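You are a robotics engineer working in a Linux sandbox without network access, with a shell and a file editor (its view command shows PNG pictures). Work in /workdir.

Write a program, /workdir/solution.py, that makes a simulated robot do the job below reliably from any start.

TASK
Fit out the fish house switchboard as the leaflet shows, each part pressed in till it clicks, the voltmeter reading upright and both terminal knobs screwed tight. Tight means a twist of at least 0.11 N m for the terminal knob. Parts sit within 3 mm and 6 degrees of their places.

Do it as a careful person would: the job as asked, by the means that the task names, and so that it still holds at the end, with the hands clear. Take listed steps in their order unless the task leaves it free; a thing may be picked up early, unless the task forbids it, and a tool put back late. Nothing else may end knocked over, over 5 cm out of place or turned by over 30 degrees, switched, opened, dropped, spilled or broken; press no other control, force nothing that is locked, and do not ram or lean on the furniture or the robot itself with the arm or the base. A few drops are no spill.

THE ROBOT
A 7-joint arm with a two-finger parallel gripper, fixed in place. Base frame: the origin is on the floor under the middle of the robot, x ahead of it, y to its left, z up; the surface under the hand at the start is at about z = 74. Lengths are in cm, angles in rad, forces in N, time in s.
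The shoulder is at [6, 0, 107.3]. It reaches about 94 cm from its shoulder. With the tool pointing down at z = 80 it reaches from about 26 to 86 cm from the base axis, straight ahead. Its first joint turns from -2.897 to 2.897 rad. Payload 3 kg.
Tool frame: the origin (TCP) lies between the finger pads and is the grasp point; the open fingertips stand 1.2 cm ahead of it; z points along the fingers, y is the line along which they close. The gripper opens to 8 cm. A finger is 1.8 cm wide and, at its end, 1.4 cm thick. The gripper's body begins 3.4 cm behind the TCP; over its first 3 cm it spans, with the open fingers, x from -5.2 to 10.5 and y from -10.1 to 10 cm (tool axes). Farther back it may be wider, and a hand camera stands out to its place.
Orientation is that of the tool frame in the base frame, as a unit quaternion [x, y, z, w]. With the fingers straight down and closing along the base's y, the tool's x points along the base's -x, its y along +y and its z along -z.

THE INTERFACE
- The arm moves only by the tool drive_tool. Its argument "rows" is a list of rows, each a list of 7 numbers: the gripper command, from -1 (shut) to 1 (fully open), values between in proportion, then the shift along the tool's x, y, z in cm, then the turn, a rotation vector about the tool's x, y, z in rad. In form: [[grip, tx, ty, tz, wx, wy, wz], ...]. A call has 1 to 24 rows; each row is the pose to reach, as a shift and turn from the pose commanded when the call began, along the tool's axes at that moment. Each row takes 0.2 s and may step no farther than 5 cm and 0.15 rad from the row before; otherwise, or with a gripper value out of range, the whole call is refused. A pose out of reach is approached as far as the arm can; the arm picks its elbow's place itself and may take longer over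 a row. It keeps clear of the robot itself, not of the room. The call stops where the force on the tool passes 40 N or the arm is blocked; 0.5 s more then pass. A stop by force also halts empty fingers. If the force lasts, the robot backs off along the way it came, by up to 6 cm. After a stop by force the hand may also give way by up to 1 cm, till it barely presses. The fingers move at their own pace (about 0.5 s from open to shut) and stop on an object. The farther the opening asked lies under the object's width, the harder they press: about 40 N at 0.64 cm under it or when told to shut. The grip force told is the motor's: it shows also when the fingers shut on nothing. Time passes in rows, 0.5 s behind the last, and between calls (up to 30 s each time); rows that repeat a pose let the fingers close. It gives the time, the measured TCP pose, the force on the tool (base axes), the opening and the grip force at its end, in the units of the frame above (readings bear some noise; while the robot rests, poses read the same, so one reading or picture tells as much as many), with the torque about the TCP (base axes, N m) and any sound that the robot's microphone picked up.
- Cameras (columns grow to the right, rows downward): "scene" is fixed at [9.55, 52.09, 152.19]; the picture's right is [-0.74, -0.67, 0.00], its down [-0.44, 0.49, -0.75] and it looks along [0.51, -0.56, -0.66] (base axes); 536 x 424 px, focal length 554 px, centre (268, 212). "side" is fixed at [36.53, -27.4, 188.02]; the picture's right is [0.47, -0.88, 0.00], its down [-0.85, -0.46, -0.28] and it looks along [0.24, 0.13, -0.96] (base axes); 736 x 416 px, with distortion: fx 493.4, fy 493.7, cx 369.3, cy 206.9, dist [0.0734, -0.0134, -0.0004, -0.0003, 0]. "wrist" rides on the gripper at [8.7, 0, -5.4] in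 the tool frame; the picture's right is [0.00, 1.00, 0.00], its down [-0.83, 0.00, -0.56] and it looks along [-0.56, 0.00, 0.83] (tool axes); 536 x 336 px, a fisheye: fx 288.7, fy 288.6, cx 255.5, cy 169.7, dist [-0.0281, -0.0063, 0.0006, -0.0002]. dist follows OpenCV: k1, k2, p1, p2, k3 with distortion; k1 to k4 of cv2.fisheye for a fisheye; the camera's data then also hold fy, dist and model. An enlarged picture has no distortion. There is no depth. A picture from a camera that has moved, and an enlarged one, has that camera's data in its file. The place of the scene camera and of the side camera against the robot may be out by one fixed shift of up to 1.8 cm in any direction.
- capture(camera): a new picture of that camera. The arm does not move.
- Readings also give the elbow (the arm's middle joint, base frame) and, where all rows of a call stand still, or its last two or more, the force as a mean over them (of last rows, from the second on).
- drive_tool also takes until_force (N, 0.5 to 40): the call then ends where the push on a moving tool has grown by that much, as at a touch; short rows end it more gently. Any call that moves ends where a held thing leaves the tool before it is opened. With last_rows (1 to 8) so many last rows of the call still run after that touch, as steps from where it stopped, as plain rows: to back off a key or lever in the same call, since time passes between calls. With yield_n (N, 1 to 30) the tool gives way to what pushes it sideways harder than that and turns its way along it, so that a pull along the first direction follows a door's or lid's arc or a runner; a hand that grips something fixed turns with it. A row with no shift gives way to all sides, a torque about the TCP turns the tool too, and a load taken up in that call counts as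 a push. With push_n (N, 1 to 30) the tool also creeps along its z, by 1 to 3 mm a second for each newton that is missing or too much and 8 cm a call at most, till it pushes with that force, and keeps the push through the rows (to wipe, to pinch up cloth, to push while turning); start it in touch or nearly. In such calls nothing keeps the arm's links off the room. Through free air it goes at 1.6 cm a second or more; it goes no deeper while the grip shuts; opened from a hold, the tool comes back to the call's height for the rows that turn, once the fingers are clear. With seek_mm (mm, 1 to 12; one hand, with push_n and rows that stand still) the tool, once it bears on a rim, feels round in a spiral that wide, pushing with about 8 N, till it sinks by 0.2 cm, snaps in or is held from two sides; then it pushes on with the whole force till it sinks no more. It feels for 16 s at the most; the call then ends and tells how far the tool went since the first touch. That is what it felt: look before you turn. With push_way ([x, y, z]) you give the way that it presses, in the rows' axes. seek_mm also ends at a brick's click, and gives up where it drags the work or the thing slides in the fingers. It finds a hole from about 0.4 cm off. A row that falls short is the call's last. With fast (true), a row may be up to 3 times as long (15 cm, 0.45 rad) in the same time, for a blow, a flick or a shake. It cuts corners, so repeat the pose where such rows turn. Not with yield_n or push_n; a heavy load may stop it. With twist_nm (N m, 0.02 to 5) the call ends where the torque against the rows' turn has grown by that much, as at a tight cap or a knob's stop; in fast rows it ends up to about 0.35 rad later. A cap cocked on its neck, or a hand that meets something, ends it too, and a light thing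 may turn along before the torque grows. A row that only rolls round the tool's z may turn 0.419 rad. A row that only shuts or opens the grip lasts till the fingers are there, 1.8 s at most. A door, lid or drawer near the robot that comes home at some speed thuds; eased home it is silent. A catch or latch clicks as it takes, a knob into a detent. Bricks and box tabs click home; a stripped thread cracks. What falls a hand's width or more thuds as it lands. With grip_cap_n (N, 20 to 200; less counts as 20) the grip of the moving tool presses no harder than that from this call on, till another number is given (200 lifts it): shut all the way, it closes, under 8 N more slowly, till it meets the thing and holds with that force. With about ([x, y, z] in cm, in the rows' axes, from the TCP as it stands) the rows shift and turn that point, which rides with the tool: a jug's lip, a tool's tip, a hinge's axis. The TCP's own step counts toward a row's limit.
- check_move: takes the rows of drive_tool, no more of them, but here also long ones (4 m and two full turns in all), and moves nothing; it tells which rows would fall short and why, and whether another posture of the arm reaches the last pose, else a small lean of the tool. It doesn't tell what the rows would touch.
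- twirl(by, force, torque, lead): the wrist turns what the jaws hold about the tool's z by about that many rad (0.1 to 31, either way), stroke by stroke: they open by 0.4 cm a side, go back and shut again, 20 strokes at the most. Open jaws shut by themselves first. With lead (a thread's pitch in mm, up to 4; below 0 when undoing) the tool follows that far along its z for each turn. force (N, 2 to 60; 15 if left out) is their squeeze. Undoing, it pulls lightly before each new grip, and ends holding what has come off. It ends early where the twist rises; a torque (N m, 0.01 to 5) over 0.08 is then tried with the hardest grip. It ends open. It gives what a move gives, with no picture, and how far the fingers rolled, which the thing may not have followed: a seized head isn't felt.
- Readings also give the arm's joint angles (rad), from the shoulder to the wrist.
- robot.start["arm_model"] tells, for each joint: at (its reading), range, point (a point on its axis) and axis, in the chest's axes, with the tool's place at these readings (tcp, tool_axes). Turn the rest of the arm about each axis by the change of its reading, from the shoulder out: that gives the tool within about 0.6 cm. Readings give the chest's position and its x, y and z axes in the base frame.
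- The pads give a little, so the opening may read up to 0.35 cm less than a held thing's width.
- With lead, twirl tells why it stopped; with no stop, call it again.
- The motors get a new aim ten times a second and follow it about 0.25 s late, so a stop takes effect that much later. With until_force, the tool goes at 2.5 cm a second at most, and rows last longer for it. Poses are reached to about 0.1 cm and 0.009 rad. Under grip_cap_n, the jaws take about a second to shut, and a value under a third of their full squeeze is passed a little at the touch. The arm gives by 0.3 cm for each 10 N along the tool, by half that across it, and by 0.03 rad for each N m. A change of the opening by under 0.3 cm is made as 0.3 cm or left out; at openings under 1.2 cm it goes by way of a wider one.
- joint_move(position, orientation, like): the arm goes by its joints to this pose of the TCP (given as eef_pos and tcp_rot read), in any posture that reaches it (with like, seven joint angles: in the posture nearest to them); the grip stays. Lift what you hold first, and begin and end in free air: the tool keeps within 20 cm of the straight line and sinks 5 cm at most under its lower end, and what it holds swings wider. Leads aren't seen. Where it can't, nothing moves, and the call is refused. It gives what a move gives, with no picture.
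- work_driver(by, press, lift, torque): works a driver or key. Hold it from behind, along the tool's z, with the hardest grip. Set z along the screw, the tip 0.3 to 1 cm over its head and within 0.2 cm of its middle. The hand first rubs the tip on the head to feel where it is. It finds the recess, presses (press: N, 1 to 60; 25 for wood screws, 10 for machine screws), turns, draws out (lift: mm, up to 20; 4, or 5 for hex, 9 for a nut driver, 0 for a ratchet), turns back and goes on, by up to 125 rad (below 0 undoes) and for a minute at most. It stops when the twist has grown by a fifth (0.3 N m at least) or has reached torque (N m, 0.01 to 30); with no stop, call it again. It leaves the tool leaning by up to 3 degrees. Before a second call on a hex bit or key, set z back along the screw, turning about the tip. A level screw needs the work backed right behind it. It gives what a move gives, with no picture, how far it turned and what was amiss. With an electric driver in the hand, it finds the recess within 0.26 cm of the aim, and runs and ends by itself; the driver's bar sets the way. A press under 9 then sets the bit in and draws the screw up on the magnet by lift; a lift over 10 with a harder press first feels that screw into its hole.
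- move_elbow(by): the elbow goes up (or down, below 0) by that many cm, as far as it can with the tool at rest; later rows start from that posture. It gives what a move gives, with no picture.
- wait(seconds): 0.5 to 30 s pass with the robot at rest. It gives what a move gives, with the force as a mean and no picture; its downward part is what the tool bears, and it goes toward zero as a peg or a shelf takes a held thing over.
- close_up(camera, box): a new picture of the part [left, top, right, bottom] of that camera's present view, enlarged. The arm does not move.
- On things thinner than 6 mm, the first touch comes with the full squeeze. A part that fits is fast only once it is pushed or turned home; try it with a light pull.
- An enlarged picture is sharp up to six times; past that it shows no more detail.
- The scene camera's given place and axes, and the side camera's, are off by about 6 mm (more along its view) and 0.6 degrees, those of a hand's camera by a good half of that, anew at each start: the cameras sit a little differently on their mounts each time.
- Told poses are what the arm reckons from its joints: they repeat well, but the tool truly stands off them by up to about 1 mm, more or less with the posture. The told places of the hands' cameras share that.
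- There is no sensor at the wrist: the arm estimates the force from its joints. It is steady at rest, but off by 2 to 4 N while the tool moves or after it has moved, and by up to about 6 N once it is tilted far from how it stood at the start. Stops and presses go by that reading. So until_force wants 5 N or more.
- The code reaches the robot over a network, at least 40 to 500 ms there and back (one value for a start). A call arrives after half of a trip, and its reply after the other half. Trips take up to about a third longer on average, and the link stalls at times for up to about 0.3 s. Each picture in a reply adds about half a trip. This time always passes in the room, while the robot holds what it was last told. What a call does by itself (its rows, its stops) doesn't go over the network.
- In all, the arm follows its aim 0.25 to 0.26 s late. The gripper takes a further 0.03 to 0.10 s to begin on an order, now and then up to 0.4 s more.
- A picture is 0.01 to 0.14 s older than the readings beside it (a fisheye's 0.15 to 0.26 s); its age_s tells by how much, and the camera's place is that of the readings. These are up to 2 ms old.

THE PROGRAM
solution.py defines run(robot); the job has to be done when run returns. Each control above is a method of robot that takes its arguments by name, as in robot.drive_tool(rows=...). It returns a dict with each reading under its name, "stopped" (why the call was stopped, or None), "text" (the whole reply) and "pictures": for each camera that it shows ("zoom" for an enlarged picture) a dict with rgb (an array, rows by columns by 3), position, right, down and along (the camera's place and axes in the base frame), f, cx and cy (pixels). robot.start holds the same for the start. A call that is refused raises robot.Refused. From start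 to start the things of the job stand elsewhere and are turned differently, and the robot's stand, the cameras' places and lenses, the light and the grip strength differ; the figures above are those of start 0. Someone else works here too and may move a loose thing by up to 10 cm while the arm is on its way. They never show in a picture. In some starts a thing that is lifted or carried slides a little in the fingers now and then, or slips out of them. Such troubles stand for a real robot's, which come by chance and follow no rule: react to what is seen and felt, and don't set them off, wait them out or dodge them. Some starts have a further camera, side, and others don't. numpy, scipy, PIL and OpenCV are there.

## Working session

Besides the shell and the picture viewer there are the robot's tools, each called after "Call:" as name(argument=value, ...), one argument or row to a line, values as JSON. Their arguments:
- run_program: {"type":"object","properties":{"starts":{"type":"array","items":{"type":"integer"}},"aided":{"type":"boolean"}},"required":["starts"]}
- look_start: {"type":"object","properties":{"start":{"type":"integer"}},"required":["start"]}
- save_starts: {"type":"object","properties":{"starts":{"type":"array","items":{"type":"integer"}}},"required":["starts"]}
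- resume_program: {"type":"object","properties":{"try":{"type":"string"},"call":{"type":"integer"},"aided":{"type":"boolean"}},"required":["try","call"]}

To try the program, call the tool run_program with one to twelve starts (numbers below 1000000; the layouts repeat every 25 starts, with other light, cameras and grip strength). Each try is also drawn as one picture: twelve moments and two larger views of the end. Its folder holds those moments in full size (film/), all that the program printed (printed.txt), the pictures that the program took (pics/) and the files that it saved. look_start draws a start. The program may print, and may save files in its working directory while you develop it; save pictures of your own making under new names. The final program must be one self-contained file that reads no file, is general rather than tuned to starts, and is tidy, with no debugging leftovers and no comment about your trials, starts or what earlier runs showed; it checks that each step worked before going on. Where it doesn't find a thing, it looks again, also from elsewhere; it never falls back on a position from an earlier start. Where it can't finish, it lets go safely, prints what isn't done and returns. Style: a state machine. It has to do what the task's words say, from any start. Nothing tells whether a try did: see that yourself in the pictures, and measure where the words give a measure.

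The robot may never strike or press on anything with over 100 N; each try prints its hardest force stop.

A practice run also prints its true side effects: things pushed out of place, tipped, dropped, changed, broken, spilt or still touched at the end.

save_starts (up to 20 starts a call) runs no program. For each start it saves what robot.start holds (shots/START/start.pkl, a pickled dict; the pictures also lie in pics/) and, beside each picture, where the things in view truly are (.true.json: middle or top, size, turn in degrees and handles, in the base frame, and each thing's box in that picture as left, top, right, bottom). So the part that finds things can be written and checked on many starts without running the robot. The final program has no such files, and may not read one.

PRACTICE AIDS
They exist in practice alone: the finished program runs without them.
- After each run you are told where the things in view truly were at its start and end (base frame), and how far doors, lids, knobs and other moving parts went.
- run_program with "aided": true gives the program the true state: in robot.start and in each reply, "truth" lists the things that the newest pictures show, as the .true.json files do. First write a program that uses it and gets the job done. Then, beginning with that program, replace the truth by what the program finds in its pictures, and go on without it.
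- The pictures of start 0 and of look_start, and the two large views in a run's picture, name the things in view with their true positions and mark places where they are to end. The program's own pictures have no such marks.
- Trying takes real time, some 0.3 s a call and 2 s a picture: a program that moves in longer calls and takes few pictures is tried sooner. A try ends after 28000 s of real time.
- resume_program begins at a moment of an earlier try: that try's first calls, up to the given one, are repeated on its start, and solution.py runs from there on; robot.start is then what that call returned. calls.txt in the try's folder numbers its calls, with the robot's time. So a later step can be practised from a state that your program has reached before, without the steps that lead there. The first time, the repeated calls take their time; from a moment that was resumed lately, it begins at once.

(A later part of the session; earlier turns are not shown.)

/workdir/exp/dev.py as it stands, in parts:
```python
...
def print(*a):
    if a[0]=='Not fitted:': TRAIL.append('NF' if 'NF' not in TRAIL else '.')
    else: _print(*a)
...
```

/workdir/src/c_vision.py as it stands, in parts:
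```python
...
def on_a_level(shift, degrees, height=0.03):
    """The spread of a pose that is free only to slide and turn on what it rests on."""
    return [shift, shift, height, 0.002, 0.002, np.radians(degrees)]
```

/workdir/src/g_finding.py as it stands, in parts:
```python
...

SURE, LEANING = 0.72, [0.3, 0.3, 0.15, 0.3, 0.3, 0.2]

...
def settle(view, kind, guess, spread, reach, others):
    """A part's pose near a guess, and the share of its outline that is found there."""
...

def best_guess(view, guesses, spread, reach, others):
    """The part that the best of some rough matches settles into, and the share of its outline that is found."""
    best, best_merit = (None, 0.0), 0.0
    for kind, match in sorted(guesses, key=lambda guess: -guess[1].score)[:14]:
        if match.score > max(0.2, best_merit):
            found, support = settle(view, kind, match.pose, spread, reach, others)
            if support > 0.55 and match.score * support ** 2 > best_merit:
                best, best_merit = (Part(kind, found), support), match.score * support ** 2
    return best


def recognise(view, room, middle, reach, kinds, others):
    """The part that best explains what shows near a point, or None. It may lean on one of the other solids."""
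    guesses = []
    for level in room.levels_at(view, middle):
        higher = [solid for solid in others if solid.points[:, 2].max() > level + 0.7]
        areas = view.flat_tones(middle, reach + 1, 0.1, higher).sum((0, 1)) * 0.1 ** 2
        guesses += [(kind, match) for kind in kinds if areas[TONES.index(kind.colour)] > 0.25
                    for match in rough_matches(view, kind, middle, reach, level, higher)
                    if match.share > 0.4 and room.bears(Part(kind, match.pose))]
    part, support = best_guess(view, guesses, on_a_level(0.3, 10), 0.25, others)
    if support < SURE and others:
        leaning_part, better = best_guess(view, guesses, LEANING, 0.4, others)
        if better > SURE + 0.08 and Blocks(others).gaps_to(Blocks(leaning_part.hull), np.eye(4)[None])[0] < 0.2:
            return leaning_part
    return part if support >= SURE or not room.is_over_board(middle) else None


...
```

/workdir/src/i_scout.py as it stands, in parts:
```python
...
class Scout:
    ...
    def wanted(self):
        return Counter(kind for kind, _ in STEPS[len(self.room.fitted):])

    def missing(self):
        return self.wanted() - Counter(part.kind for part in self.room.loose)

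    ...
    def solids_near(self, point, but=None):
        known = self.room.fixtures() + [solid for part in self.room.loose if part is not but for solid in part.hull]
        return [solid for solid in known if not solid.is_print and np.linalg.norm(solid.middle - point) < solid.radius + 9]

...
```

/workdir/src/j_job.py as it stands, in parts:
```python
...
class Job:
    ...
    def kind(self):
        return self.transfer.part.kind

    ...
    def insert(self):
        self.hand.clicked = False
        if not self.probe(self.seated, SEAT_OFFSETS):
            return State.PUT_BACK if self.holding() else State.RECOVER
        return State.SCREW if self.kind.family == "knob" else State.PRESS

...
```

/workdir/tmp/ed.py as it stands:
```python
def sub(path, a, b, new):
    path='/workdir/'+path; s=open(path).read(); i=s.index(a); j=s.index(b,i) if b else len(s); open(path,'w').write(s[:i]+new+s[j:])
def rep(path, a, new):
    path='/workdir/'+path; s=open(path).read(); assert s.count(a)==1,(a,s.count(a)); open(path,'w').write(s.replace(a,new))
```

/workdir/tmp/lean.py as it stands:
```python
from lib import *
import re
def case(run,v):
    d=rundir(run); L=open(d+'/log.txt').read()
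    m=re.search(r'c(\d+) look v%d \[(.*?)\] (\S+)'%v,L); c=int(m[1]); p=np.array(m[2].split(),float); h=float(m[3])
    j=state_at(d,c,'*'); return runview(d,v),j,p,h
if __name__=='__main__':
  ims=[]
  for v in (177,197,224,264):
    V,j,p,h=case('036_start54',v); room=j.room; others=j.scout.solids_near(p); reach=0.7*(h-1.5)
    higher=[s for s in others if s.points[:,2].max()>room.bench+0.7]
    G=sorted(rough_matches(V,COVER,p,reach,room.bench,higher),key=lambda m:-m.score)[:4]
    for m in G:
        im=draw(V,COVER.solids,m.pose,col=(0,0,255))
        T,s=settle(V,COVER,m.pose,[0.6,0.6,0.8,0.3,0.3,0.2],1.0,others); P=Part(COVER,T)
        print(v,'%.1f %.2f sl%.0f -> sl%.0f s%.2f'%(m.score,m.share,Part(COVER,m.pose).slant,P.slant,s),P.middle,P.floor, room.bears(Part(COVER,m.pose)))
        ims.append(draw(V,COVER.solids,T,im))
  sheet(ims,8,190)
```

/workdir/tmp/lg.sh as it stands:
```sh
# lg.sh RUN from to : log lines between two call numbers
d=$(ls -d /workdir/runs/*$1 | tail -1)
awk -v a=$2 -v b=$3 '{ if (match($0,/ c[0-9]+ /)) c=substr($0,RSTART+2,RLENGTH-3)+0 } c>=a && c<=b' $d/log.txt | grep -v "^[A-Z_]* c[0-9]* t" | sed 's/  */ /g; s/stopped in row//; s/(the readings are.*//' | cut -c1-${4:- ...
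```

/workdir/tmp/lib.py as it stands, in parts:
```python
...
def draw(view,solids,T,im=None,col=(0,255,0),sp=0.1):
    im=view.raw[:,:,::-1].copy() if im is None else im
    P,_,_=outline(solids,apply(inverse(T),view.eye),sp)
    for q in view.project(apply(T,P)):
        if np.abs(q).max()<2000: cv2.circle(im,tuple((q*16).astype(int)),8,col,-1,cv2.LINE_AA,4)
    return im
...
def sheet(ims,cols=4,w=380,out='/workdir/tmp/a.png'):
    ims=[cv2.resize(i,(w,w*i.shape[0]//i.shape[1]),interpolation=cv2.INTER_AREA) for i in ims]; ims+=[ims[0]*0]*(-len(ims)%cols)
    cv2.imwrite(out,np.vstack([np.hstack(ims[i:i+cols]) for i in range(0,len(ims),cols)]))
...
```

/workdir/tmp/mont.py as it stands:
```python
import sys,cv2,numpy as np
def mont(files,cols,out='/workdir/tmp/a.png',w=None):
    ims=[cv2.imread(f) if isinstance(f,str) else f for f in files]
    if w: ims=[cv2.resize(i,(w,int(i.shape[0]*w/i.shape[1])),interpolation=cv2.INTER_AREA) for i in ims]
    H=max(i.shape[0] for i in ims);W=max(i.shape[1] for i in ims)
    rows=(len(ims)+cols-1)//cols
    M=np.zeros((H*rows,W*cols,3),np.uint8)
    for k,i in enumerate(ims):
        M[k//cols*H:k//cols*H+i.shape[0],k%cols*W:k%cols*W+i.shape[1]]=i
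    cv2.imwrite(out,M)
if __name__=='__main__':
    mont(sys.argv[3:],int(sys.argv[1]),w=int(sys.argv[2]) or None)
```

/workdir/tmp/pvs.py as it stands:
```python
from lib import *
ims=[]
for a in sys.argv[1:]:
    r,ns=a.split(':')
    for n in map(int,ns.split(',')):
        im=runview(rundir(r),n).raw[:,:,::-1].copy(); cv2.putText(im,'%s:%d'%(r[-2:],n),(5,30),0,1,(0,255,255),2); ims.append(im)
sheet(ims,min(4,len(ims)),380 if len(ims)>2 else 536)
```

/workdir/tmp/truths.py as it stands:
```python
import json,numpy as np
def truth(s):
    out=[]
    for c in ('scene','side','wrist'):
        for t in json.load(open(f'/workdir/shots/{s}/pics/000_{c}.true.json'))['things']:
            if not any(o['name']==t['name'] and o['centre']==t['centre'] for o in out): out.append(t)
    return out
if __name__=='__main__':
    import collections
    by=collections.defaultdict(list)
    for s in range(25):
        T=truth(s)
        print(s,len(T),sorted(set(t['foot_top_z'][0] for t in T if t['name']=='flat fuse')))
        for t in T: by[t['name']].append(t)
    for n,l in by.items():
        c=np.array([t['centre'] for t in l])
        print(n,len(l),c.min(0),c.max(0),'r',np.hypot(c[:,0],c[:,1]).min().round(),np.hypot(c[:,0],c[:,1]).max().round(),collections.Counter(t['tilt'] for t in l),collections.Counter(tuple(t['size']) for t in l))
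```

View /workdir/tmp/a.png

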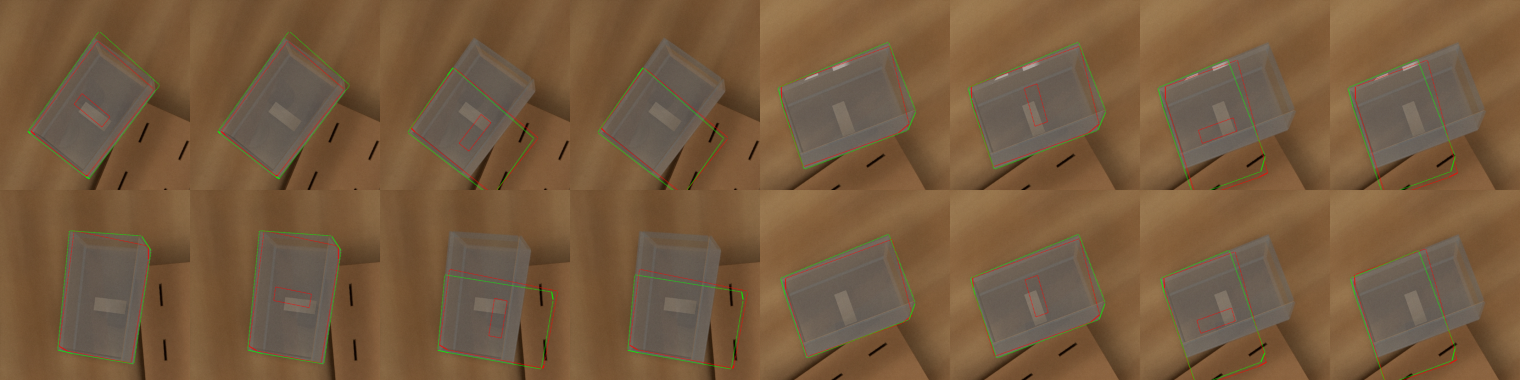

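```bash
cd /workdir/tmp; cat > /tmp/e1.py <<'E'
import sys; sys.path.insert(0,'/workdir/tmp')
from ed import sub, rep
rep('src/g_finding.py','SURE, LEANING = 0.72, [0.3, 0.3, 0.15, 0.3, 0.3, 0.2]','SURE = 0.72')
rep('src/g_finding.py','def best_guess(view, guesses, spread, reach, others):','def best_guess(view, guesses, others, may_lean=False):')
rep('src/g_finding.py','''            found, support = settle(view, kind, match.pose, spread, reach, others)
''','''            reach = max(0.4, kind.radius / 5) if may_lean else 0.25
            spread = [0.7 * reach] * 2 + [kind.radius / 8, 0.3, 0.3, 0.2] if may_lean else on_a_level(0.3, 10)
            found, support = settle(view, kind, match.pose, spread, reach, others)
''')
rep('src/g_finding.py','best_guess(view, guesses, on_a_level(0.3, 10), 0.25, others)','best_guess(view, guesses, others)')
rep('src/g_finding.py','best_guess(view, guesses, LEANING, 0.4, others)','best_guess(view, guesses, others, may_lean=True)')
E
python /tmp/e1.py; cat > rec.py <<'E'
# rec.py RUN v v ... : recognise anew in logged close views
from lean import *
ims=[]
for a in sys.argv[1:]:
  r,ns=a.split(':')
  for v in map(int,ns.split(',')):
    V,j,p,h=case(r,v); room=j.room; kinds=j.scout.missing() or j.scout.wanted()
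    t=time.time(); part=recognise(V,room,p,6 if h==8 else max(1.5,0.7*(h-1.5)),kinds,j.scout.solids_near(p)); im=V.raw[:,:,::-1].copy()
    print(r,v,[k.name for k in kinds][:3],None if part is None else (part.kind.name,part.middle,round(part.slant),round(part.floor,2)),'%.1fs'%(time.time()-t))
    if part: draw(V,part.kind.solids,part.pose,im)
    cv2.putText(im,str(v),(5,30),0,1,(0,255,255),2); ims.append(im)
sheet(ims,min(4,len(ims)),380)
E
OMP_NUM_THREADS=1 python rec.py 036_start54:177,197,224,264; cd ..; sh tmp/lg.sh 036_start59 1455 1500 170 | grep -v "rows 1 at\|swing" | head -40
```

```text
036_start54 177 ['red rocker'] None 0.0s
036_start54 197 ['red rocker'] None 0.0s
036_start54 224 ['red rocker'] None 0.0s
036_start54 264 ['red rocker'] None 0.0s
 c1457 t2466 rows 2 at [ 47.82 -55.51 81.31] err [ 0.01 0.01 -0.03] 0.1 F [ 0.7 -3.9 -0.6] w 1.8 
 c1458 t2467 rows 2 at [ 47.81 -55.5 86.68] err [ 0. 0.02 -0.06] 0.1 F [ 1.1 -2.2 -0.7] w 1.8 
 DROP c1461 red fuse [ 49.89 -49.37 86.72] board [ 37.4 -14.07 8.51] 
 c1464 look v351
 c1465 look v352 [ 54.91 -39.02 75.75] 9
 rack fit [-0.02 0.33 -0.01] 0.37 0.64 len 65 [ 54.89 -38.69 75.74]
 c1466 look v353 [ 49.29 -48.84 74.97] 3
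 recognise at [ 49.29 -48.84 74.97] -> red fuse [ 49.35 -48.83 74.2 ] sl89 y-163
 >> 13 red fuse [ 49.35 -48.83 74.2 ] sl89 y-163 -> rack [ 53.11 -43.22 75.75] tilt 50 width 1.88
 c1470 look v354 [ 49.35 -48.83 74.2 ] 2.8596323032349593
 look_again red fuse [ 49.35 -48.83 74.2 ] sl89 y-163 -> red fuse [ 49.36 -48.82 74.2 ] sl89 y-163 0.99
 c1472 t2488 rows 5u at [ 48.43 -49.1 75.74] err [ 0.02 -0. 0.06] 0.3 F [ 0.4 -3.1 0.8] w 3.19 
 c1473 t2489 rows 2 at [ 48.44 -49.11 75.45] err [ 0.03 -0.01 0.22] 0.2 F [-1.3 -0.8 6.2] w 3.17 
 c1476 t2493 rows 2 at [ 48.44 -49.1 81.38] err [ 0.03 -0. 0.05] 0.1 F [ 1.5 -1.6 -0.4] w 1.8 
 c1481 look v355 [ 53.11 -43.22 75.75] 7
 in hand [-0.01 0.01 0.11] [-0.03 0.22 0.03] 0.92
 rack fit [-0. 0.1 0.01] 0.27 0.86 len 53 [ 54.9 -38.91 75.76]
 c1482 t2505 rows 7 at [ 51.9 -43.24 77.29] err [ 0. -0.03 0.11] 0.1 F [ 2.1 -2. 3.3] w 1.8 
 probe -> True [-0.03 -0. 0.26]
 >> 13 red fuse [ 53.11 -43.22 76.04] sl0 y90 -> board [ 60.95 -22.53 79.58] tilt 0 width 0.48
 c1490 look v356 [ 53.11 -43.22 76.04] 2.8596323032349593
 look_again red fuse [ 53.11 -43.22 76.04] sl0 y90 -> red fuse [ 53.12 -43.19 76.04] sl0 y90 1.00
 c1492 t2520 rows 4u at [ 53.12 -43.19 77.12] err [-0. -0.01 -0.03] 0.1 F [ 1.1 -2.8 0.8] w 1.8 
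 c1494 t2522 rows 2 at [ 53.12 -43.19 81.91] err [-0. -0.01 0.01] 0.1 F [ 1.9 -1.7 -0.9] w 0.41 
 c1499 look v357 [ 60.95 -22.53 81.4 ] 3.3596323032349593
 in hand [ 0.01 -0.02 0.04] [ 0.03 -0.04 -0.02] 0.94
 board fit [-0.01 0.04 -0.03] -0.02 0.83 len 40 [ 63.94 -11.93 78.14]
 c1500 t2531 rows 7 at [ 60.99 -22.49 81.49] err [ 0.06 -0.04 0.34] 0.2 F [-1.1 -2.8 7.6] w 0.41 
```

```bash
cd /workdir/tmp; cat >> lib.py <<'E'
import os
_F=int(os.environ.get('FIRST',0)); STEPS[:]=STEPS[_F:]+STEPS[:_F]
E
export FIRST=7 OMP_NUM_THREADS=1; python rec.py 036_start54:177,197,224,264; cd ..; grep -n "DROP\|>>\|SKIP" runs/036_start59/log.txt | tail -22 | cut -c1-150; grep "recognise.*fuse \[" runs/036_start59/log.txt | tail -5
```

```text
036_start54 177 ['fuse cover'] None 0.7s
036_start54 197 ['fuse cover'] ('fuse cover', array([ 38.03, -49.21,  76.38]), 163, np.float64(74.18)) 0.6s
036_start54 224 ['fuse cover'] ('fuse cover', array([ 37.99, -49.25,  76.32]), 164, np.float64(74.15)) 0.6s
036_start54 264 ['fuse cover'] ('fuse cover', array([ 38.01, -49.25,  76.3 ]), 164, np.float64(74.14)) 0.6s
1867:  >> 11 yellow fuse [ 53.11 -34.82  76.03] sl0 y90 -> board [ 63.55 -22.53  79.58] tilt 0 width 0.48
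1882:  DROP c1307 yellow fuse [ 62.16 -24.31  85.89] board [12.34 -1.8   7.71] 
1891:  >> 11 yellow fuse [ 68.76 -43.69  74.2 ] sl89 y-36 -> bench [ 46.98 -47.69  74.2 ] tilt 0 width 1.88
1913:  >> 11 yellow fuse [ 46.95 -47.98  74.2 ] sl89 y-96 -> rack [ 53.11 -43.22  75.75] tilt 50 width 1.88
1941:  >> 11 yellow fuse [ 53.11 -43.22  76.04] sl0 y90 -> board [ 63.55 -22.53  79.58] tilt 0 width 0.48
1973:  >> 12 blue fuse [ 52.61 -27.89  74.2 ] sl89 y116 -> bench [63.19 11.86 74.2 ] tilt 0 width None
1999:  >> 12 blue fuse [62.95 12.02 74.2 ] sl89 y146 -> rack [ 56.71 -34.82  75.74] tilt 50 width 1.88
2027:  >> 12 blue fuse [ 56.71 -34.82  76.03] sl0 y90 -> board [ 60.95 -20.03  79.58] tilt 0 width 0.48
2062:  >> 13 red fuse [ 62.79 -53.7   74.2 ] sl89 y63 -> bench [ 46.71 -56.13  74.2 ] tilt 0 width 1.88
2084:  >> 13 red fuse [ 46.95 -55.98  74.2 ] sl89 y33 -> rack [ 53.11 -43.22  75.75] tilt 50 width 1.88
2101:  DROP c1461 red fuse [ 49.89 -49.37  86.72] board [ 37.4  -14.07   8.51] 
2112:  >> 13 red fuse [ 49.35 -48.83  74.2 ] sl89 y-163 -> rack [ 53.11 -43.22  75.75] tilt 50 width 1.88
2139:  >> 13 red fuse [ 53.11 -43.22  76.04] sl0 y90 -> board [ 60.95 -22.53  79.58] tilt 0 width 0.48
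2307:  >> 14 blue fuse [ 80.83 -10.36  74.2 ] sl89 y55 -> bench [62.69 15.9  74.2 ] tilt 18 width None
2331:  >> 14 blue fuse [62.95 16.02 74.2 ] sl89 y25 -> rack [ 56.71 -34.82  75.74] tilt 50 width 1.88
2340:  >> 14 blue fuse [63.6  16.58 74.2 ] sl89 y40 -> rack [ 56.71 -34.82  75.74] tilt 50 width 1.88
2355:  DROP c1641 blue fuse [65.02  7.35 86.55] board [-19.32   1.06   8.4 ] 
2364:  >> 14 blue fuse [65.47  7.73 74.2 ] sl89 y51 -> rack [ 56.71 -34.82  75.74] tilt 50 width 1.88
2391:  >> 14 blue fuse [ 56.71 -34.82  76.03] sl0 y90 -> board [ 58.35 -22.53  79.58] tilt 0 width 0.48
2424:  >> 15 fuse cover [ 76.77 -37.62  75.17] sl0 y144 -> bench [ 42.95 -35.98  73.97] tilt -6 width 5.66
2437:  DROP c1696 fuse cover [ 67.43 -37.42  81.33] board [25.45  3.48  3.15] 
2450:  >> 15 fuse cover [ 70.18 -38.02  75.15] sl0 y125 -> board [ 60.95 -21.28  78.78] tilt 0 width 5.66
    recognise at [ 61.47 -28.74  74.97] -> yellow fuse [ 60.91 -28.64  74.2 ] sl89 y24
    recognise at [ 80.84 -10.19  74.97] -> blue fuse [ 80.83 -10.36  74.2 ] sl89 y55
    recognise at [ 61.48 -28.67  74.97] -> yellow fuse [ 60.89 -28.62  74.2 ] sl89 y24
    recognise at [62.95 16.02 74.2 ] -> blue fuse [63.6  16.58 74.2 ] sl89 y40
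    recognise at [65.54  7.85 74.97] -> blue fuse [65.47  7.73 74.2 ] sl89 y51
```

```bash
cd /workdir/tmp; cat hard.py; grep ">>" ../runs/035_start34/log.txt | head -16 | cut -c1-130; FIRST=7 python pl.py 036_start59@1510; cat pl.py | head -30
```

```text
from pl import *
def desc(t): return None if t is None else '%s %s>%s tilt %.0f w %s cost %.1f follow %d'%(t.part.kind.name,apply(inverse(j.room.board),t.part.middle).round(1),t.onto,np.degrees(np.arcsin(t.grasp.tool[2,0])),t.grasp.width,t.grasp.cost,t.to_follow)
if __name__=='__main__':
  for a in sys.argv[1:]:
    r,c=a.split('@'); j=state_at(rundir(r),int(c)); k,seat=STEPS[len(j.room.fitted)]; t0=time.process_time()
    t=j.planner.next_journey([p for p in j.room.loose if p.kind is k],j.room.board@seat); print(a,desc(t),'%.1f s'%(time.process_time()-t0))
  >> 0 red fuse [ 42.02 -40.99  74.19] sl89 y166 -> bench [ 43.23 -39.88  74.19] tilt 0 width 1.88
  >> 0 red fuse [ 42.95 -39.96  74.19] sl89 y-164 -> rack [ 53.09 -34.72  75.73] tilt 50 width 1.88
  >> 0 red fuse [ 53.09 -34.72  76.02] sl0 y90 -> board [ 63.55 -20.01  79.54] tilt -0 width 0.48
  >> 1 yellow fuse [ 39.8  -17.09  74.19] sl89 y-175 -> bench [ 47.19 -27.8   74.19] tilt 12 width 1.88
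  >> 1 yellow fuse [ 46.95 -27.96  74.19] sl89 y-145 -> rack [ 53.09 -34.72  75.73] tilt 50 width 1.88
  >> 1 yellow fuse [ 53.09 -34.72  76.02] sl0 y90 -> board [ 63.55 -22.51  79.54] tilt -0 width 0.48
  >> 2 blue fuse [ 52.59 -27.78  74.19] sl89 y116 -> bench [ 34.79 -44.2   74.19] tilt 0 width None
  >> 2 blue fuse [ 34.95 -43.96  74.19] sl89 y56 -> rack [ 53.09 -38.92  75.73] tilt 50 width 1.88
  >> 2 blue fuse [ 53.09 -38.92  76.02] sl0 y90 -> board [ 60.95 -20.01  79.54] tilt -0 width 0.48
  >> 3 red fuse [ 62.75 -53.64  74.19] sl89 y63 -> bench [ 46.71 -56.12  74.19] tilt 0 width 1.88
  >> 3 red fuse [ 46.95 -55.96  74.19] sl89 y33 -> rack [ 53.09 -43.12  75.73] tilt 50 width 1.88
  >> 3 red fuse [ 53.09 -43.12  76.02] sl0 y90 -> board [ 60.95 -22.51  79.54] tilt -0 width 0.48
  >> 4 yellow fuse [ 68.71 -43.63  74.19] sl89 y-36 -> bench [ 46.98 -47.67  74.19] tilt 0 width 1.88
  >> 4 yellow fuse [ 46.95 -47.96  74.19] sl89 y-96 -> rack [ 53.09 -43.12  75.73] tilt 50 width 1.88
  >> 4 yellow fuse [ 53.09 -43.12  76.02] sl0 y90 -> board [ 58.35 -20.01  79.55] tilt -0 width 0.48
  >> 5 blue fuse [ 80.86 -10.38  74.19] sl89 y55 -> bench [66.93 27.75 74.19] tilt 0 width None
036_start59@1510 red fuse [] missing ['red fuse']
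from lib import *
def topview(j,out=None,extra=()):
    room=j.room; im=np.full((560,900,3),235,np.uint8); B=inverse(room.board)
    px=lambda P:(apply(B,P)[:,:2]*(7,-7)+(450,250))
    for s in room.fixtures():
        if not s.is_print: cv2.polylines(im,[cv2.convexHull(px(s.points).astype(np.int32))],1,(120,120,120))
    for p in room.loose:
        for s in p.solids:
            if not s.is_print: fill(im,px(s.points),PAL.get(s.paint,(170,170,170)))
    sh=px(j.hand.arm.shoulder[None])[0].astype(int)
    for r in (40,72,85): cv2.circle(im,tuple(sh),r*7,(200,150,150))
    for s in extra: cv2.polylines(im,[cv2.convexHull(px(s.points).astype(np.int32))],1,(0,120,0))
    return im
if __name__=='__main__':
    ims=[]
    for a in sys.argv[1:]:
        r,c=a.split('@'); j=state_at(rundir(r),int(c)); k,seat=STEPS[len(j.room.fitted)]
        print(a,k.name,[(apply(inverse(j.room.board),p.middle).round(1),round(p.slant),round(np.linalg.norm(p.middle[:2]-(6,0)))) for p in j.room.loose if p.kind is k],'missing',[x.name for x in j.scout.missing()])
        ims.append(topview(j))
    sheet(ims,2,750)
```

View /workdir/tmp/a.png

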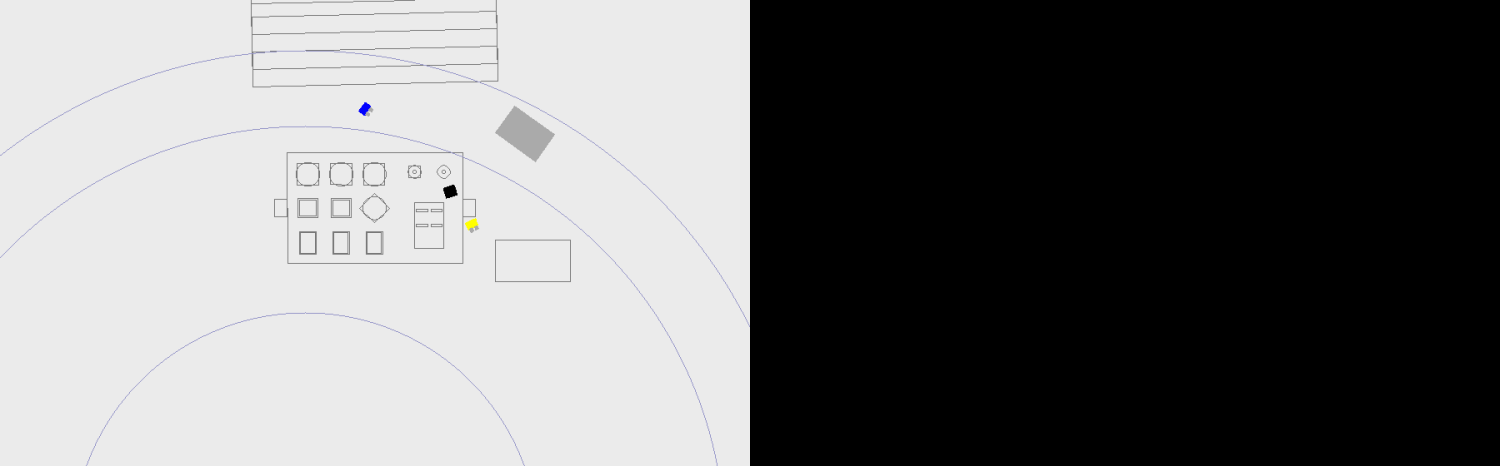

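```bash
cd /workdir; grep "DROP\|>>" runs/036_start55/log.txt | tail -32 | cut -c1-130; sh tmp/lg.sh 036_start55 1615 1668 190 | grep -v "swing"
```

```text
  >> 8 green rocker [56.96 30.83 79.8 ] sl0 y93 -> board [58.01 29.53 78.38] tilt 0 width 2.44
  >> 9 blue rocker [46.25 48.98 75.15] sl83 y-163 -> bench [50.67 42.1  75.19] tilt 0 width 3.47
  >> 9 blue rocker [51.01 42.03 75.15] sl83 y167 -> bench [59.01 46.03 75.93] tilt 50 width 3.47
  >> 9 blue rocker [59.01 46.03 75.59] sl0 y167 -> board [58.02 23.83 78.36] tilt -0 width 2.44
  >> 10 red rocker [48.08 58.13 75.15] sl83 y-15 -> bench [47.   58.03 75.93] tilt -24 width 3.47
  DROP c649 red rocker [46.64 58.12 88.8 ] board [-40.12 -17.35  10.57] 
  >> 10 red rocker [36.66 42.48 75.67] sl83 y30 -> bench [39.01 42.02 75.93] tilt -24 width 2.44
  >> 10 red rocker [39.01 42.02 75.59] sl0 y90 -> board [58.02 18.13 78.35] tilt 0 width 2.44
  >> 11 red fuse [42.74  8.58 74.19] sl89 y127 -> rack [56.75 -4.78 75.73] tilt 50 width 1.88
  DROP c708 red fuse [57.94 -4.75 86.66] board [22.76 -6.08  8.56] 
  >> 11 red fuse [41.01 -8.62 74.19] sl89 y39 -> rack [56.87 -4.74 75.72] tilt 50 width 1.88
  >> 11 red fuse [56.87 -4.74 76.01] sl0 y-90 -> board [63.62  9.98 79.54] tilt -0 width 0.48
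  >> 12 yellow fuse [ 56.64 -22.29  74.19] sl89 y44 -> bench [ 58.75 -22.04  74.19] tilt 0 width 1.88
  DROP c767 yellow fuse [ 59.67 -21.81  81.11] board [39.83 -4.36  3.05] 
  >> 12 yellow fuse [ 58.93 -22.2   74.19] sl89 y25 -> rack [ 56.88 -13.14  75.72] tilt 50 width 1.88
  >> 12 yellow fuse [ 56.88 -13.14  76.01] sl0 y-90 -> board [63.62  7.48 79.53] tilt -0 width 0.48
  >> 13 blue fuse [43.88 17.49 74.19] sl89 y-98 -> rack [56.87 -4.74 75.72] tilt 50 width 1.88
  >> 13 blue fuse [56.87 -4.74 76.01] sl0 y-90 -> board [61.02  9.98 79.53] tilt -0 width 0.48
  DROP c846 blue fuse [61.    9.86 83.93] board [ 8.16 -3.02  5.8 ] 
  >> 13 blue fuse [ 65.8  -25.44  74.19] sl89 y-101 -> bench [ 67.09 -21.68  74.19] tilt 0 width 1.88
  >> 13 blue fuse [ 67.03 -21.97  74.19] sl89 y-101 -> rack [56.96 -8.98 75.7 ] tilt 50 width 1.88
  >> 13 blue fuse [56.96 -8.98 75.99] sl0 y-90 -> board [61.02  9.98 79.53] tilt -0 width 0.48
  >> 14 red fuse [48.43 -1.3  74.19] sl89 y-108 -> bench [ 51.25 -21.78  74.19] tilt 12 width 1.88
  DROP c1280 red fuse [ 50.57 -22.12  81.22] board [ 40.14 -13.46   3.16] 
  >> 14 red fuse [ 51.83 -18.43  74.19] sl89 y-128 -> rack [56.96 -8.98 75.7 ] tilt 50 width 1.88
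  >> 14 red fuse [56.96 -8.98 75.99] sl0 y-90 -> board [61.02  7.48 79.53] tilt -0 width 0.48
  >> 15 yellow fuse [ 88.6  -14.58  74.19] sl89 y69 -> bench [ 62.75 -18.01  74.19] tilt 18 width None
  DROP c1665 yellow fuse [ 63.08 -17.94  81.28] board [35.97 -0.95  3.21] 
  >> 15 yellow fuse [ 57.9  -20.35  74.19] sl89 y-144 -> rack [ 56.95 -13.18  75.69] tilt 50 width 1.88
  >> 15 yellow fuse [ 56.95 -13.18  75.98] sl0 y-90 -> board [58.42  9.98 79.53] tilt -0 width 0.48
  >> 16 fuse cover [76.21 -1.5  75.16] sl0 y114 -> bench [75.03 -9.96 73.96] tilt 0 width None
  >> 16 fuse cover [75.03 -9.96 75.16] sl0 y114 -> board [61.02  8.73 78.73] tilt 0 width 5.66
 c1615 look v449 [56.96 -8.98 75.99] 2.8596323032349593
 look_again red fuse [56.96 -8.98 75.99] sl0 y-90 -> red fuse [57.02 -9.03 75.98] sl0 y-90 1.00
 c1616 t2220 rows 1 at [57.04 -9.06 80.31] err [ 0.02 -0.03 -0.05] 0.4 F [ 1. 2.2 -1.3] w 1.8 
 c1617 t2222 rows 4u at [57.04 -8.98 77.06] err [ 0.02 0.05 -0.03] 0.4 F [-0.7 3.3 0.3] w 1.8 
 c1618 t2223 rows 1 at [57.03 -8.99 77.07] err [ 0.01 0.04 -0.02] 0.3 F [-0.7 3.5 0.2] w 0.41 
 c1619 t2224 rows 2 at [57. -8.99 81.9 ] err [-0.02 0.04 0.05] 0.3 F [ 0.5 0.7 -0.7] w 0.41 
 c1620 t2225 rows 1 at [56.99 -8.99 85.84] err [-0.03 0.04 -0.01] 0.2 F [ 2.2 0.5 -3.7] w 0.41 
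 c1622 t2227 rows 1 at [61.03 7.55 83.54] err [ 0.01 0.03 -0.01] 0.3 F [ 1.1 0.8 -0.5] w 0.41 
 c1624 look v450 [61.02 7.48 81.35] 3.3596323032349593
 in hand [0.02 0. 0.02] [-0. -0.3 0.01] 0.87
 board fit [ 0.02 -0. 0.01] 0.01 0.84 len 47 [64.04 18.03 78.17]
 c1625 t2231 rows 7 at [61.14 7.61 81.75] err [0.1 0.07 0.66] 0.3 F [-2.4 1.5 13.3] w 0.41 M [-0.12 0.16 -0.09] 
 c1626 t2233 rows 7 at [61.16 7.36 81.68] err [ 0.12 -0.02 0.59] 0.2 F [-2. -0.8 11.8] w 0.41 M [-0.17 0.06 -0.11] 
 c1627 t2234 rows 7 at [61.14 7.31 81.69] err [ 0.1 -0.39 0.6 ] 0.3 F [1.2 1.7 0.1] w 0.41 STOP  2: the force on the tool passed its limit at 40 N 
 c1628 t2236 rows 7 at [61.22 7.59 81.72] err [0.02 0.05 0.63] 0.3 F [-3.1 0.7 12.8] w 0.41 M [-0.15 0.34 -0.1 ] 
 c1629 t2238 rows 7 at [60.99 7.61 81.66] err [0.11 0.07 0.57] 0.3 F [-1.3 1.3 12.5] w 0.41 M [-0.2 0.26 -0.1 ] 
 c1630 t2240 rows 7 at [61.19 7.44 81.64] err [0.03 0.01 0.55] 0.2 F [-2.9 0.9 12.1] w 0.41 M [-0.28 0.28 -0.11] 
 c1631 t2242 rows 7 at [61. 7.69 81.59] err [0.07 0.03 0.5 ] 0.4 F [ 0. -1.1 9.7] w 0.41 M [-0.24 0.36 -0.13] 
 c1632 t2243 rows 7 at [60.99 7.67 81.59] err [-0.17 0.01 0.5 ] 0.4 F [ 2.1 1.9 -1. ] w 0.41 STOP  2: the force on the tool passed its limit at 40 N 
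 c1633 t2245 rows 7 at [60.98 7.42 81.37] err [ 0.05 -0.01 0.28] 0.4 F [3.7 0.4 3.4] w 0.41 
 probe -> True [ 0.12 -0.06 0.43]
 c1634 t2246 rows 2 at [60.97 7.46 81.29] err [-0.01 0.04 0.52] 0.3 F [-0.7 1.5 10.1] w 0.41 M [-0.31 0.44 -0.06] 
 c1635 t2247 rows 2 at [60.97 7.49 81.26] err [0.01 0.03 0.97] 0.5 F [-4.6 0.7 18.8] w 0.41 M [-0.32 0.4 -0.07] 
 c1636 t2248 rows 2 at [60.97 7.51 81.24] err [0.11 0.02 1.33] 0.8 F [-5.7 0.4 26.8] w 0.41 M [-0.36 0.38 -0.09] 
 c1637 t2249 rows 2 at [60.97 7.51 81.19] err [ 0.26 -0.01 1.65] 1.3 F [-4.6 -0.1 32.2] w 0.41 M [-0.31 0.19 -0.11] 
 c1638 t2250 rows 2 at [60.97 7.52 81.27] err [ 0.4 -0.01 2.08] 1.4 F [-1.5 -0.7 6.4] w 0.41 STOP  2: the force on the tool passed its limit at 41 N 
 c1639 t2252 rows 4 at [60.95 7.56 81.23] err [ 0.56 -0.02 2.94] 2.1 F [-0.3 -1.2 3.9] w 0.41 STOP  4: the force on the tool passed its limit at 56 N 
 c1640 t2253 rows 1 at [60.94 7.56 81.25] err [-0.01 0. 0.02] 0.1 F [ 2.4 0.9 -1.5] w 1.32 
 c1641 t2254 rows 1 at [61. 7.57 83.8 ] err [ 0.05 0.01 -0.16] 0.1 F [ 1.5 -0.5 -2.5] w 1.32 
 press -> PRESS_ON_TOP
 c1642 t2255 rows 1 at [61.07 7.44 83.5 ] err [ 0.05 -0.03 -0.11] 0.1 F [ 1.6 0.4 -2.4] w 1.32 
 c1643 t2256 rows 1 at [61.07 7.45 83.49] err [ 0.05 -0.02 -0.12] 0.1 F [ 1.5 0.4 -2.5] w 0.0 
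 c1644 t2257 rows 2 at [61.06 7.46 82.99] err [ 0.04 -0.01 -0.12] 0.1 F [ 1.6 -0.5 -2. ] w 0.0 
 c1645 t2258 rows 2 at [61.06 7.46 82.51] err [ 0.04 -0.01 -0.1 ] 0.1 F [ 1.7 0.1 -1.9] w 0.0 
 c1646 t2259 rows 2 at [61.17 7.48 82.43] err [0.15 0.01 0.32] 0.4 F [0.6 0.4 6. ] w 0.0 
 c1647 t2260 rows 2 at [61.38 7.47 82.28] err [ 0.21 -0.01 0.45] 0.5 F [1.2 0.6 9.6] w 0.0 M [-0.19 0.34 -0.03] 
 c1648 t2261 rows 2 at [61.36 7.48 82.17] err [ 0.16 -0.02 0.89] 0.6 F [-2.6 0.1 18.9] w 0.0 M [-0.2 0.4 -0.08] 
 c1649 t2262 rows 2 at [61.36 7.48 82.16] err [ 0.2 -0.02 1.34] 0.6 F [-6.9 -0.5 29.4] w 0.0 M [-0.21 0.5 -0.09] 
 c1650 t2263 rows 2 at [61.35 7.48 82.16] err [ 0.34 -0.02 1.7 ] 0.9 F [-6. -0.9 35.2] w 0.0 M [-0.25 0.46 0.02] 
 c1651 t2264 rows 2 at [61.41 7.51 82.34] err [0.54 0.02 2.18] 0.9 F [ 1.2 0.9 -0.8] w 0.0 snap STOP  2: the force on the tool passed its limit at 43 N 
 c1652 t2265 rows 1 at [61.03 7.44 83.35] err [ 0.01 -0.03 -0.26] 0.2 F [ 2.3 1.8 -0.8] w 0.0 
 >> 15 yellow fuse [ 88.6 -14.58 74.19] sl89 y69 -> bench [ 62.75 -18.01 74.19] tilt 18 width None
 c1653 t2267 rows 1 at [61.03 7.45 83.35] err [ 0.01 -0.02 -0.26] 0.2 F [ 2.3 2. -0.8] w 3.19 
 c1656 look v451 [ 88.6 -14.58 74.19] 2.8596323032349593
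 look_again yellow fuse [ 88.6 -14.58 74.19] sl89 y69 -> yellow fuse [ 88.69 -14.64 74.19] sl89 y69 0.99
 c1657 t2272 rows 1 at [ 88.72 -14.63 80.54] err [ 0.01 0.01 -0.03] 0.1 F [ 1.7 2.1 -0.5] w 3.19 
 c1658 t2274 rows 5u at [ 88.68 -14.61 75.63] err [-0.03 0.03 0.01] 0.2 F [ 1.7 -0.1 -0.4] w 3.19 
 c1659 t2275 rows 2 at [ 88.71 -14.6 75.44] err [0. 0.04 0.27] 0.2 F [-1.1 0.5 4.5] w 3.22 
 c1660 t2276 rows 1 at [ 88.71 -14.6 75.44] err [ 0. 0.04 -0.02] 0.1 F [1.9 0.3 0. ] w 3.19 
 c1661 t2277 rows 1 at [ 88.71 -14.6 75.44] err [ 0. 0.04 -0.02] 0.1 F [ 1.9 0.3 -0.6] w 1.78 
 c1662 t2278 rows 2 at [ 88.71 -14.63 81.2 ] err [ 0. 0.01 -0.09] 0.0 F [ 3.8 -0.1 -1.3] w 1.78 
 c1665 t2283 rows 1 at [ 63.08 -17.94 81.28] err [0.01 0. 0. ] 0.0 F [ 1.1 1.3 -1.6] w 7.97 
 DROP c1665 yellow fuse [ 63.08 -17.94 81.28] board [35.97 -0.95 3.21] 
 c1668 look v452
```

```bash
cd /workdir; sh tmp/lg.sh 036_start55 846 875 150 | grep -v "swing" | head -24; cd tmp; python - <<'E'
import re
L=open('/workdir/runs/036_start55/log.txt').read()
i=L.index('DROP c846'); print(re.findall(r'look v(\d+) \[(.*?)\] 8\n\s+recognise at .*? -> (.*)',L[i:])[:14])
E
python pvs.py 036_start55:450
```

```text
 c846 t1398 rows 1 at [61. 9.86 83.93] err [ 0. -0.01 0. ] 0.1 F [ 1.3 1.3 -1.8] w 7.99 
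 DROP c846 blue fuse [61. 9.86 83.93] board [ 8.16 -3.02 5.8 ] 
 c849 look v122
 c852 look v123
 c853 look v124 [59.52 8.03 78.13] 8
 recognise at [59.52 8.03 78.13] -> None
 c856 look v125
 c857 look v126 [68.52 8.03 78.13] 8
 recognise at [68.52 8.03 78.13] -> None
 c860 look v127
 c861 look v128 [59.52 18.03 78.15] 8
 recognise at [59.52 18.03 78.15] -> None
 c864 look v129
 c865 look v130 [68.52 18.03 78.16] 8
 recognise at [68.52 18.03 78.16] -> None
 c868 look v131
 c871 look v132
 c872 look v133 [55.07 -8.94 75.72] 9
 rack fit [ 0.07 -0.06 -0.02] -0.09 0.94 len 65 [55.14 -9. 75.69]
 c875 look v134
[('124', '59.52  8.03 78.13', 'None'), ('126', '68.52  8.03 78.13', 'None'), ('128', '59.52 18.03 78.15', 'None'), ('130', '68.52 18.03 78.16', 'None'), ('170', '59.51 28.03 78.17', 'None'), ('172', '59.52 18.03 78.15', 'None'), ('174', '59.52  8.03 78.13', 'None'), ('176', '68.51 28.03 78.18', 'None'), ('178', '68.52 18.03 78.16', 'None'), ('180', '68.52  8.03 78.13', 'None'), ('219', '59.51 28.03 78.17', 'None'), ('221', '59.52 18.03 78.15', 'None'), ('223', '59.52  8.03 78.13', 'None'), ('225', '68.51 28.03 78.18', 'None')]
```

```bash
cd /workdir/tmp; python pvs.py 036_start55:124,126,174,450
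```

```text
(no output)
```

View /workdir/tmp/a.png

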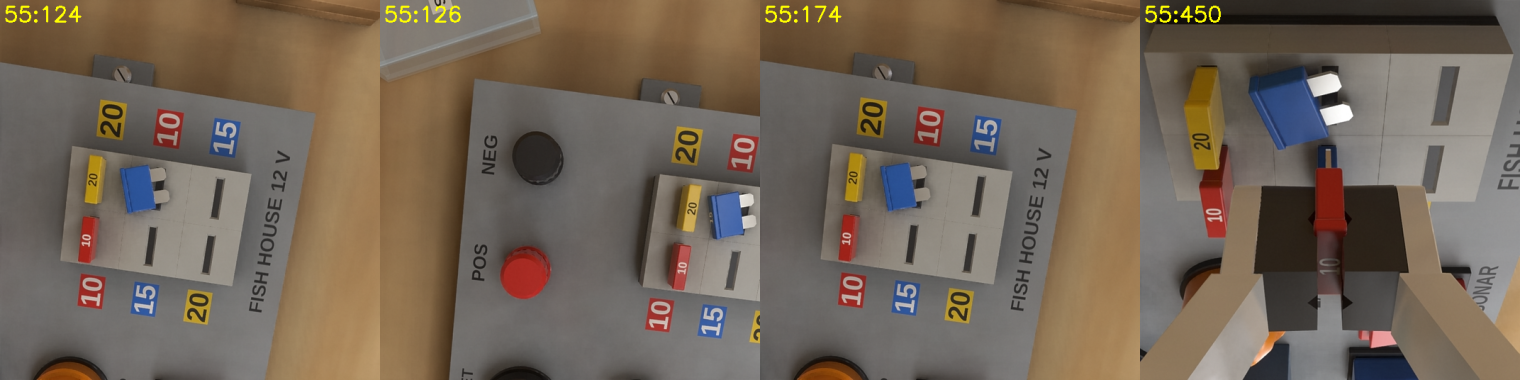

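```bash
cd /workdir; sed -n 95,201p src/a_geom.py; sed -n 1,200p tmp/dropsim.py
```

```text
        anchors = np.vstack([rings[:-1].reshape(-1, 3), rings[0, 0], rings[-1, 0]])
        self.normals = normals * np.sign(((anchors - self.middle) * normals).sum(1))[:, None]
        self.offsets = (anchors * self.normals).sum(1)

        index = np.arange(levels * corners).reshape(levels, corners)
        walls = index[:-1]
        below = np.vstack([np.full(corners, len(sides)), walls])
        above = np.vstack([walls, np.full(corners, len(sides) + 1)])
        around = np.stack([index, np.roll(index, -1, 1), below, above], -1)
        upward = np.stack([walls, index[1:], np.roll(walls, 1, 1), walls], -1)
        self.is_print = np.linalg.norm(rings[-1].mean(0) - rings[0].mean(0)) < 0.02
        self.edges = around[-1] if self.is_print else np.vstack([around.reshape(-1, 4), upward.reshape(-1, 4)])

    def moved(self, transform, paint=None):
        out = copy.copy(self)
        out.paint, out.axes = paint or self.paint, transform[:3, :3] @ self.axes
        out.points, out.middle = apply(transform, self.points), apply(transform, self.middle)
        out.normals = self.normals @ transform[:3, :3].T
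        out.offsets = self.offsets + out.normals @ transform[:3, 3]
        return out

    def hit(self, origin, rays):
        """How far each ray runs before it enters the body (infinite for a miss)."""
        out = np.full(len(rays), np.inf)
        gap = self.middle - origin
        near = gap @ gap - (rays @ gap) ** 2 < self.radius ** 2
        slope = rays[near] @ self.normals.T
        reach = (self.offsets - self.normals @ origin) / np.where(np.abs(slope) < 1e-9, 1e-9, slope)
        enter = np.where(slope <= -1e-9, reach, -np.inf).max(1)
        leave = np.where(slope > -1e-9, reach, np.inf).min(1)
        out[near] = np.where((enter < leave) & (enter > 0), enter, np.inf)
        return out


def prism(outline, low, high, paint, fillet=0.0):
    outline = np.asarray(outline, float)
    return Solid([np.c_[outline, np.full(len(outline), z)] for z in (low, high)], paint, fillet)


def box(at, size, low, high, paint, fillet=0.0):
    return prism(np.add(at, np.multiply([(-1, -1), (1, -1), (1, 1), (-1, 1)], size) / 2), low, high, paint, fillet)


def lathe(at, profile, paint, corners=32):
    """A round body from its (radius, height) pairs."""
    angles = np.arange(corners) * 2 * np.pi / corners
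    circle = np.c_[np.cos(angles), np.sin(angles)]
    return Solid([np.c_[np.add(at, r * circle), np.full(corners, z)] for r, z in profile], paint)


def patch(at, size, height, paint):
    """A flat print: a rectangle, or a disc where the size is one number."""
    if np.ndim(size) == 0:
        return lathe(at, [(size / 2, height), (size / 2, height + 0.004)], paint)
    return box(at, size, height, height + 0.004, paint)


def moved(solids, transform, paint=None):
    return [solid.moved(transform, paint) for solid in solids]


def cast(solids, origin, rays):
    """For each ray, the index of the first solid that it meets (or -1) and the distance."""
    depths = np.array([solid.hit(origin, rays) for solid in solids])
    depth = depths.min(0)
    return np.where(np.isfinite(depth), depths.argmin(0), -1), depth


FAR = 3.0


class Blocks:
    """The boxes round some solids, for telling how near other boxes come to them."""

    def __init__(self, solids, grown=0.0):
        solids = [solid for solid in solids if not solid.is_print]
        low, high = (np.array([end(solid.points @ solid.axes, 0) for solid in solids]) for end in (np.min, np.max))
        self.axes, self.middles = np.array([solid.axes for solid in solids]), (low + high) / 2
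        self.halves = (high - low) / 2 + grown
        self.poses = poses_from((self.axes @ self.middles[:, :, None])[:, :, 0], self.axes)

    def gaps(self, poses, halves):
        """For each row of boxes, a lower bound of its distance from the nearest block, FAR at the most."""
        count, each = poses.shape[:2]
        poses, halves = poses.reshape(-1, 4, 4), np.broadcast_to(halves, (count, each, 3)).reshape(-1, 3)
        offsets = (poses[:, :3, 3] @ np.hstack(self.axes)).reshape(-1, len(self.middles), 3) - self.middles
        near = (np.abs(offsets) - self.halves).max(2) < np.linalg.norm(halves, axis=1)[:, None] + FAR
        theirs, mine = np.nonzero(near)
        own = poses[theirs, :3, :3].transpose(0, 2, 1) @ self.axes[mine]
        ways = unit(np.concatenate([np.broadcast_to(np.eye(3), own.shape), own]
                                   + [np.cross(axis, own) + 1e-6 * axis for axis in np.eye(3)], 1))
        apart = (np.abs(ways @ offsets[theirs, mine, :, None]) - np.abs(ways) @ self.halves[mine, :, None]
                 - np.abs(ways @ own.transpose(0, 2, 1)) @ halves[theirs, :, None])
        gaps = np.full(count, FAR)
        np.minimum.at(gaps, theirs // each, apart.max((1, 2)))
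        return gaps

    def gaps_to(self, others, frames):
        """The same for other blocks, carried in each of the frames."""
        return self.gaps(frames[:, None] @ others.poses, others.halves)

    def lowest(self, frames):
        """The height of the lowest corner, with the blocks carried in each of the frames."""
        ups = (frames[:, None] @ self.poses)[:, :, 2]
        return (ups[:, :, 3] - (np.abs(ups[:, :, :3]) * self.halves).sum(2)).min(1)


from plansim import *
def to_rest(kind,P,floor):
    p=Part(kind,P)
    if p.is_at_rest: return p
    want=min((angle_between(r[:3,2],Z) for r in kind.rests),key=lambda s:abs(s-p.slant)); ax=unit(np.cross(Z,P[:3,2]))
    return Part(kind,pose((*p.middle[:2],floor))@kind.settled(turn(ax,want-p.slant)@pose(axes=P[:3,:3])))
def case(seed,mode):
    rng=np.random.default_rng(seed); s=seed%25; room=layout(s,rng); k=rng.integers(18); 
    for kind,seat in STEPS[:k]:
        p=next(p for p in room.loose if p.kind is kind); room.loose.remove(p); room.fitted.append(Part(kind,room.board@seat))
    kind,seat=STEPS[k]; seat=room.board@seat
    for p in [p for p in room.loose if p.kind is kind][1:]: room.loose.remove(p)
    p=next(p for p in room.loose if p.kind is kind); room.loose.remove(p); world=room.obstacles()
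    for _ in range(3000):
        r=kind.rests[rng.integers(len(kind.rests)) if kind.family!='cover' else 0]
        if mode=='board': at=apply(room.board,(rng.uniform(-14,14),rng.uniform(-9,9),0.0))
        else: at=p.middle+rng.uniform(0,1)*(seat[:3,3]-p.middle)+rng.normal(0,5,3); at[2]=room.bench
        P=pose(at)@turn(Z,rng.uniform(0,360))@r; q=Part(kind,P)
        g=world.gaps_to(Blocks(kind.solids),raised(P,0.25 if mode=='board' else 0)[None])[0]
        if g>0.02 and np.linalg.norm(at[:2]-(6,0))<86 and (mode!='wall' or g<0.6): break
    else: return None
    room.loose.append(q); return s,room,kind,seat,q
def run(seed,mode):
    c=case(seed,mode)
    if c is None: return
    s,room,kind,seat,q=c
    h=FH(pickle.load(open(f'/workdir/shots/{s}/start.pkl','rb'))); pi=Pilot(h,room); pl=Planner(pi); w=''; t0=time.process_time()
    def go(T,world,load=None):
        p=pi.route(T,world,load); h.aim=T; h.joints=h.arm.solve(T)[0][0]; return '' if p else 'NOROUTE'
    for n in range(10):
        t=pl.next_journey([p for p in room.loose if p.kind is kind],seat)
        if not t: w+='FAIL'; break
        w+=('C' if t.part.kind is not kind else '')+t.onto[:2]+'%d'%round(np.degrees(np.arcsin(t.grasp.tool[2,0])))+('~' if t.grasp.width is None else '')
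        h.opening=t.grasp.opening; w+=go(pi.hover(t.grasp.tool[None])[0],room.obstacles()); h.aim=t.grasp.tool
        room.loose.remove(t.part); load=Blocks(moved(t.part.kind.hull,t.held),LONGEST_SLIDE/3); T=t.goal@inverse(t.held); h.opening=t.grasp.width or t.grasp.opening-1.3
        h.aim=pi.hover(h.aim[None],load)[0]; h.joints=h.arm.solve(h.aim)[0][0]
        w+=go(raised(T,t.part.kind.entry+2) if t.onto!='bench' else pi.hover(T[None],load)[0],room.obstacles(),load); h.aim=pi.hover(raised(T,3)[None])[0]
        if t.onto=='board': break
        p=to_rest(t.part.kind,t.goal,room.bench) if t.onto=='bench' else Part(t.part.kind,t.goal); room.loose.append(p); pl.tried.append(p.middle); w+='>%.0f '%p.slant
    else: w+='LOOP'
    print(seed,mode,kind.name,'sl%.0f'%q.slant,apply(inverse(room.board),q.middle)[:2].round(1),'r%.0f'%np.linalg.norm(q.middle[:2]-(6,0)),w,'cpu %.0f'%(time.process_time()-t0),flush=True)
if __name__=='__main__':
    for seed in range(int(sys.argv[2]),int(sys.argv[3])): run(seed,sys.argv[1])
```

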